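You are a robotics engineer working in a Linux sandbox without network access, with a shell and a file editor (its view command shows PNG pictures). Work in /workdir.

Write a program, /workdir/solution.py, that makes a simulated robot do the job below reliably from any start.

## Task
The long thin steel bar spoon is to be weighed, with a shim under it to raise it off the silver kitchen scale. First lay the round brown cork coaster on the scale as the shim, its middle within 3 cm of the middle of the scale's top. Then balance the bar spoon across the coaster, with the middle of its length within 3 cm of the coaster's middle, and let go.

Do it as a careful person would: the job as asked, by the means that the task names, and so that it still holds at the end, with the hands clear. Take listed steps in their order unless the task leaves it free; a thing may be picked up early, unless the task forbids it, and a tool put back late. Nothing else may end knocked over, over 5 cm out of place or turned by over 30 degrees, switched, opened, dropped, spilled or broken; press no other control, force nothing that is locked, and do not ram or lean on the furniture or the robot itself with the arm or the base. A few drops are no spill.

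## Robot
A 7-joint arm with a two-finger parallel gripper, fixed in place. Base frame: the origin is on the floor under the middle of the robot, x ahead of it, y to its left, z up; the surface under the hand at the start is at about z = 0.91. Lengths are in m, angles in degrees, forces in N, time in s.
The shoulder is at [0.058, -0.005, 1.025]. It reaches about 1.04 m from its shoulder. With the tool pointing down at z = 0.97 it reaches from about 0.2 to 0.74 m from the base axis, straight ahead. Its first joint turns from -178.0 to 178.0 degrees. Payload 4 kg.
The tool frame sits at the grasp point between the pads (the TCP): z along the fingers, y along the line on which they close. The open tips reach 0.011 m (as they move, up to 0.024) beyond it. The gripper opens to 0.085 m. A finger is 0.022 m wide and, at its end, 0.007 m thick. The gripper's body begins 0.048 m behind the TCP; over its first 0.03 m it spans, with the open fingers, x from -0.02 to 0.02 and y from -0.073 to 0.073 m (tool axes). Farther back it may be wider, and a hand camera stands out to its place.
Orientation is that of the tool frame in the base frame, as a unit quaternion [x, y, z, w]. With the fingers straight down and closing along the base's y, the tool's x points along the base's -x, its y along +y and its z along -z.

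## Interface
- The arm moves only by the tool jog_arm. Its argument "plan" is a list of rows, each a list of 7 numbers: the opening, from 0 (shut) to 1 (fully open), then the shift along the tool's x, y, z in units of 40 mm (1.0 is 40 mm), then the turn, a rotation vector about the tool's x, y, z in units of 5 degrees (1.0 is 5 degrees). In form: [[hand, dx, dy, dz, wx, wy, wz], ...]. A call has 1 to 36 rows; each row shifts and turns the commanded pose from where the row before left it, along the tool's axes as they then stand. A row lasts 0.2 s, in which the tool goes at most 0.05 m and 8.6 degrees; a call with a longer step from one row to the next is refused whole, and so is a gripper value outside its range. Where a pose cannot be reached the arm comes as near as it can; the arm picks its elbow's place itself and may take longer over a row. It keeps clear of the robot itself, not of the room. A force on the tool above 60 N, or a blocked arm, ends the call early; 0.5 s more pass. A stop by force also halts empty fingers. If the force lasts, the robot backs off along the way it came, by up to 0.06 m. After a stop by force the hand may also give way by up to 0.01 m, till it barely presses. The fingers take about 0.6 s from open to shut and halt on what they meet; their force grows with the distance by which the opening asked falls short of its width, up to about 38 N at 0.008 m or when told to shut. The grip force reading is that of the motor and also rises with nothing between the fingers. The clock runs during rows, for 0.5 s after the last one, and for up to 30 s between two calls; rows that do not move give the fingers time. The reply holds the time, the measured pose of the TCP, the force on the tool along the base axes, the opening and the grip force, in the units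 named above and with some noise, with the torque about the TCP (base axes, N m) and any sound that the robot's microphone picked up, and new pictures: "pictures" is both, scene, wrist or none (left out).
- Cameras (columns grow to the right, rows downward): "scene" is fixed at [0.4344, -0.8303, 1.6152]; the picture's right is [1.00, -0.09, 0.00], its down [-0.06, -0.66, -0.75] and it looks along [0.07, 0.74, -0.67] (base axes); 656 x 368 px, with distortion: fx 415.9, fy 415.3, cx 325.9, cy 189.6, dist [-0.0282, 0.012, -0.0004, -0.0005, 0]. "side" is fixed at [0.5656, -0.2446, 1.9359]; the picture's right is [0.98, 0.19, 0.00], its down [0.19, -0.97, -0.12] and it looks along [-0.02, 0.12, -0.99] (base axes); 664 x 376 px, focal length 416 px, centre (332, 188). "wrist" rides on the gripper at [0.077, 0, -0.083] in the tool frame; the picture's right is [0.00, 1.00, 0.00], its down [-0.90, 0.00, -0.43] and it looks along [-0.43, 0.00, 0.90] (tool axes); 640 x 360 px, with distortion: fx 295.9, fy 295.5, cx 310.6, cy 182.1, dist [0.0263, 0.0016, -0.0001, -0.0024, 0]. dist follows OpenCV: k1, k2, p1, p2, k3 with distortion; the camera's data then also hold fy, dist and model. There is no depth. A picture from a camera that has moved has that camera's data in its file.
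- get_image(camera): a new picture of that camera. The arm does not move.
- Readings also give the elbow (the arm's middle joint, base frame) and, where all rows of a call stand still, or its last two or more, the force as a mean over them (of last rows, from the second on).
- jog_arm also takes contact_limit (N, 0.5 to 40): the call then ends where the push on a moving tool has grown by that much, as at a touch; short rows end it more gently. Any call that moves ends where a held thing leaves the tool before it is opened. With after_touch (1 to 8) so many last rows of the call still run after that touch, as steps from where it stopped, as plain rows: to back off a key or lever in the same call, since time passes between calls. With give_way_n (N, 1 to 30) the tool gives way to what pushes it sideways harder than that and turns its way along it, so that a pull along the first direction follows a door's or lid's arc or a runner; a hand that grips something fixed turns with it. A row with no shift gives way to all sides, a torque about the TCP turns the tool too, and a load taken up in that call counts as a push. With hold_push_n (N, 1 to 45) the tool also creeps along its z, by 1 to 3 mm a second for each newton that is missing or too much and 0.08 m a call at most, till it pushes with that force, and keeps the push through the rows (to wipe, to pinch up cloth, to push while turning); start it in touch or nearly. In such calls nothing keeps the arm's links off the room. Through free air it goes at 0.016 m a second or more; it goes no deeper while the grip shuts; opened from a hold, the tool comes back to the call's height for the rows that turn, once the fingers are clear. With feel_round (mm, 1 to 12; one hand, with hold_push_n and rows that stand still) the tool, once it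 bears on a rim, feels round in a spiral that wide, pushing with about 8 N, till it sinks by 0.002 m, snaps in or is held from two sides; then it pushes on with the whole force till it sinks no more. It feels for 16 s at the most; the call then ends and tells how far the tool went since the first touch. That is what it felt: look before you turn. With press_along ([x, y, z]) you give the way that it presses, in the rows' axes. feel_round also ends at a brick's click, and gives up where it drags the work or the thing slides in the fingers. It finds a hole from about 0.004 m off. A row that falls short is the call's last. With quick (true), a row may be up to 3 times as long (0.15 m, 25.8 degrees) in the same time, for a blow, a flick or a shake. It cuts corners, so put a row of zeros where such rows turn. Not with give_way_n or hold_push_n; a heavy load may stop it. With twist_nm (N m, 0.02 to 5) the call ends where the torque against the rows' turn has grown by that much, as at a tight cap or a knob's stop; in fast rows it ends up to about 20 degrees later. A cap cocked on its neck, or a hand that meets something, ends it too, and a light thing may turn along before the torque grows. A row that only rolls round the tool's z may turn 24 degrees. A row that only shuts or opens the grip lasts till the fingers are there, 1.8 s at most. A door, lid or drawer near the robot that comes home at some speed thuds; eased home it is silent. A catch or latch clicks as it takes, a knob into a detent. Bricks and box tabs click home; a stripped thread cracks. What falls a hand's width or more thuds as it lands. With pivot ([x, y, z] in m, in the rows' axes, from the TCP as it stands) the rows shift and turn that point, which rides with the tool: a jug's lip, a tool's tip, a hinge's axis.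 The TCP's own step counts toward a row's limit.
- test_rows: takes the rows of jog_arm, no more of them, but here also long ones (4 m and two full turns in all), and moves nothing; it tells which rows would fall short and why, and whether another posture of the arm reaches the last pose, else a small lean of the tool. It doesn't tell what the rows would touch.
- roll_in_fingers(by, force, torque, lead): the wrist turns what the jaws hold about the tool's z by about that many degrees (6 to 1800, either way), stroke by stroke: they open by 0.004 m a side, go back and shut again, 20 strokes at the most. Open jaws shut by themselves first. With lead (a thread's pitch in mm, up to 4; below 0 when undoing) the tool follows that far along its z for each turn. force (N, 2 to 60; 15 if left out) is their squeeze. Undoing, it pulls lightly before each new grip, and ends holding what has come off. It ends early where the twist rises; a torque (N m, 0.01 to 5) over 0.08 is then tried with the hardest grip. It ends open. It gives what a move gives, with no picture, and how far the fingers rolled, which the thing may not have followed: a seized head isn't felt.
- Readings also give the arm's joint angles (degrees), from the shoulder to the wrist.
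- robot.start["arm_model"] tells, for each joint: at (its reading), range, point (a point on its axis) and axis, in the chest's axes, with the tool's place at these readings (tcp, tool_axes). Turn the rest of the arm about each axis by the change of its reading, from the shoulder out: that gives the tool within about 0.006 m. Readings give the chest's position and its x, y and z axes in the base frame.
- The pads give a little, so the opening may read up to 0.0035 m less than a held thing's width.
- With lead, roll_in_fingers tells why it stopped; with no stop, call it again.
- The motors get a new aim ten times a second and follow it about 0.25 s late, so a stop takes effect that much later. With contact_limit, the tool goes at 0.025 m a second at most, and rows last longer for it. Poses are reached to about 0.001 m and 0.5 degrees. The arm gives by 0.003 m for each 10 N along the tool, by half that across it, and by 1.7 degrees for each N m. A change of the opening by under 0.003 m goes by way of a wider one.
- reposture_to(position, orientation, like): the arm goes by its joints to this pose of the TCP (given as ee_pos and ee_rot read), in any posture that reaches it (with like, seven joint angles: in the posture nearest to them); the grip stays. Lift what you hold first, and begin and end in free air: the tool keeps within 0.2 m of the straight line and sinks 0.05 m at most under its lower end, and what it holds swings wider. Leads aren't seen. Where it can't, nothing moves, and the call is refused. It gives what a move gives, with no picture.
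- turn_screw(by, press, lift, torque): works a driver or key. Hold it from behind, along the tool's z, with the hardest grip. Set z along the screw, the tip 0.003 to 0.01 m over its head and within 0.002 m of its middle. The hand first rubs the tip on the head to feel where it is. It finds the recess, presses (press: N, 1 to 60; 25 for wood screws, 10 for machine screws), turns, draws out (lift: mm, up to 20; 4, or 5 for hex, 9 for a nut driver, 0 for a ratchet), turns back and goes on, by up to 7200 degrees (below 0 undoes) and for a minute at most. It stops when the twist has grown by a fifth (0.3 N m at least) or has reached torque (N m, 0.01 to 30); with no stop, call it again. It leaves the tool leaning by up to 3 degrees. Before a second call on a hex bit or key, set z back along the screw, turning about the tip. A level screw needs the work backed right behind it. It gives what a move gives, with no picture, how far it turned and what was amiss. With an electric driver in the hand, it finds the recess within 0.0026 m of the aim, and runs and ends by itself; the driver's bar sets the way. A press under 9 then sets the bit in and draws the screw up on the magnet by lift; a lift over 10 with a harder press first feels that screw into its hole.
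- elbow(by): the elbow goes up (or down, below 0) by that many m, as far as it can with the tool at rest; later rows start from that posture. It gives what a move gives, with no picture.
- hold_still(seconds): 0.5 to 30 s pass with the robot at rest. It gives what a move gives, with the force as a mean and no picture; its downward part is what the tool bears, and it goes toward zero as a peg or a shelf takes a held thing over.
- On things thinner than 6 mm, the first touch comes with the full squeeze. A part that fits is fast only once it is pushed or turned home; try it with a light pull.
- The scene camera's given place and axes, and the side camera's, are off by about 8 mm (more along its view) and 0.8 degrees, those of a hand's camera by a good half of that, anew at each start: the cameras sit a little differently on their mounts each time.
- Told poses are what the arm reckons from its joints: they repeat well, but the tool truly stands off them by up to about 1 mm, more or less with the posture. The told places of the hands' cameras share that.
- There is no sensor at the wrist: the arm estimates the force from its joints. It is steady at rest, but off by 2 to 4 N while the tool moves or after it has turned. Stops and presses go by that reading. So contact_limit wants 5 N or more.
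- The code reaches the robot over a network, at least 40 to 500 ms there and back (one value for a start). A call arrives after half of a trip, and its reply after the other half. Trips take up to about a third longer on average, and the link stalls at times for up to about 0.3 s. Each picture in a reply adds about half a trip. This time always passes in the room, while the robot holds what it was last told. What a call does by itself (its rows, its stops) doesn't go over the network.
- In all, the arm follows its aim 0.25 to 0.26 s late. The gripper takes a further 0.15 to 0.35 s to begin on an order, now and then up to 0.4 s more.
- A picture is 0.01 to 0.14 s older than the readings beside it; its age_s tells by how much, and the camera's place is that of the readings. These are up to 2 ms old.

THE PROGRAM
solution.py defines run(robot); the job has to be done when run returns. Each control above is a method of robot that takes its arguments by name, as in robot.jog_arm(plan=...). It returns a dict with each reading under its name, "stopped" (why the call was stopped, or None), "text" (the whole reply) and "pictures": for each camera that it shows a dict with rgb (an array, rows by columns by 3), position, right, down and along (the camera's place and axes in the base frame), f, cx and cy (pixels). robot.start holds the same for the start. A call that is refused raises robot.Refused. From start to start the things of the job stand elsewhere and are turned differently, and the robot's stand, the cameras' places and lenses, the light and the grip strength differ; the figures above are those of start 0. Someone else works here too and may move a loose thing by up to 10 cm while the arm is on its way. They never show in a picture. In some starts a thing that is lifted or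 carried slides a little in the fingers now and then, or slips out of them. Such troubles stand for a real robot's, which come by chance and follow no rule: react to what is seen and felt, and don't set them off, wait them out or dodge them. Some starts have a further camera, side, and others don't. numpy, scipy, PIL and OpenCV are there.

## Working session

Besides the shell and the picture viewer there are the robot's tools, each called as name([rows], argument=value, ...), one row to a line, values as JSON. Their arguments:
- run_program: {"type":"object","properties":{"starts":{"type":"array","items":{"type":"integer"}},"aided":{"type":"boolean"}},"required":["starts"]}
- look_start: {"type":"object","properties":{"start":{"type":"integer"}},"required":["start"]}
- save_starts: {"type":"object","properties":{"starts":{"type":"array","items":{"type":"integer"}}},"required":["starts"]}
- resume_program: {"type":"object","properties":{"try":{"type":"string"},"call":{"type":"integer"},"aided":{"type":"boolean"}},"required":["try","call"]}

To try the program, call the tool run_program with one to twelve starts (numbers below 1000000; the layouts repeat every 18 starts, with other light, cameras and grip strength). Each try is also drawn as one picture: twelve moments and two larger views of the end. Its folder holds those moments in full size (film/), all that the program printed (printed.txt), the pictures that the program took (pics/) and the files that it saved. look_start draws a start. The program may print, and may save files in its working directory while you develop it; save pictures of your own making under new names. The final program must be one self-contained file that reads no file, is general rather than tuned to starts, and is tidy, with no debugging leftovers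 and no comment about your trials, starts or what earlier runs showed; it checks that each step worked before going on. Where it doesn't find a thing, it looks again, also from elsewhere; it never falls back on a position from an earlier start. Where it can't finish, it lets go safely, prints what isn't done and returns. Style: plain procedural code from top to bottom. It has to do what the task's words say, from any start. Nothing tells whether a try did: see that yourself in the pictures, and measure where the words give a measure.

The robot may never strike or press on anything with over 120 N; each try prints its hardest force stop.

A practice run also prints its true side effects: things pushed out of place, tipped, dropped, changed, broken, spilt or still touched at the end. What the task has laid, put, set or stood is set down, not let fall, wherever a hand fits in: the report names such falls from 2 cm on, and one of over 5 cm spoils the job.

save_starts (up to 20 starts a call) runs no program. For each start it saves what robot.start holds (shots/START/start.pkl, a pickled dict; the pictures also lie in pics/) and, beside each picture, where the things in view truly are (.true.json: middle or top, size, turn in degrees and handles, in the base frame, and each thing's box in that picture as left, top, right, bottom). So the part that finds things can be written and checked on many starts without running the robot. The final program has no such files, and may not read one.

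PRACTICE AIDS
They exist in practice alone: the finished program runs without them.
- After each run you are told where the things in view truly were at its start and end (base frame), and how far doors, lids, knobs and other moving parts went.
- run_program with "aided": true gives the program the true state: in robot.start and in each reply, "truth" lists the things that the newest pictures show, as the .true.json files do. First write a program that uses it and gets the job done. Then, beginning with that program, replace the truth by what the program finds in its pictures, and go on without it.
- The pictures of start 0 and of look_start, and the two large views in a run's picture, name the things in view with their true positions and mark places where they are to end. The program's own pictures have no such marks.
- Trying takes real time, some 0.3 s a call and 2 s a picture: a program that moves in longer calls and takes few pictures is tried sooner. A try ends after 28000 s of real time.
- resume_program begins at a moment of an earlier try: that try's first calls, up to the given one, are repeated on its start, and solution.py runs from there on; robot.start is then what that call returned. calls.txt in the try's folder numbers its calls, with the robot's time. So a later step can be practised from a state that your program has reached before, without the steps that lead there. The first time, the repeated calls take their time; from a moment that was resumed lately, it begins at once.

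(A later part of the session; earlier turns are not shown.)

```bash
cd /workdir && cmp solution.py dev/final_d.py && echo same && python3 -m py_compile solution.py && echo compiles && wc -l solution.py && grep -nE "open\(|pickle|imwrite|imread|np\.load|np\.save|truth|DEBUG|TODO" solution.py; sed -n 1,25p solution.py
```

```text
same
compiles
1310 solution.py
"""Lay the cork coaster on the kitchen scale and balance the bar spoon across it.

The coaster is wider than the gripper opens, so it is drawn to the counter's edge and pinched where it overhangs.
All looking is done with the hand camera. A pose is a pair of the TCP's position and the tool's axes (columns).
"""
from itertools import combinations, product

import cv2
import numpy as np
from scipy import ndimage
from scipy.optimize import least_squares
from scipy.signal import fftconvolve
from scipy.spatial.transform import Rotation

# The room and the things in it (m).
COUNTER_Z, COUNTER_DEPTH = 0.91, 0.62
STONE_RGB = np.array([58, 48, 37])
SHELF_SETBACK, SHELF_Z = 0.37, 1.375
COASTER_R, COASTER_H = 0.05, 0.006
SCALE_HALF, SCALE_CORNER, SCALE_Z = np.array([0.085, 0.11]), 0.02, COUNTER_Z + 0.018
SCALE_BUTTON = np.array([0.056, -0.085])
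SPOON_HALF, SHAFT_H = 0.145, 0.003
SPOON_ENDS = ((0.1255, (0.02, 0.0124)), (-0.1365, (0.0085, 0.008)))
GLASS_R, GLASS_H = 0.032, 0.15
FRUIT_R, FRUIT_H = 0.08, 0.27
```

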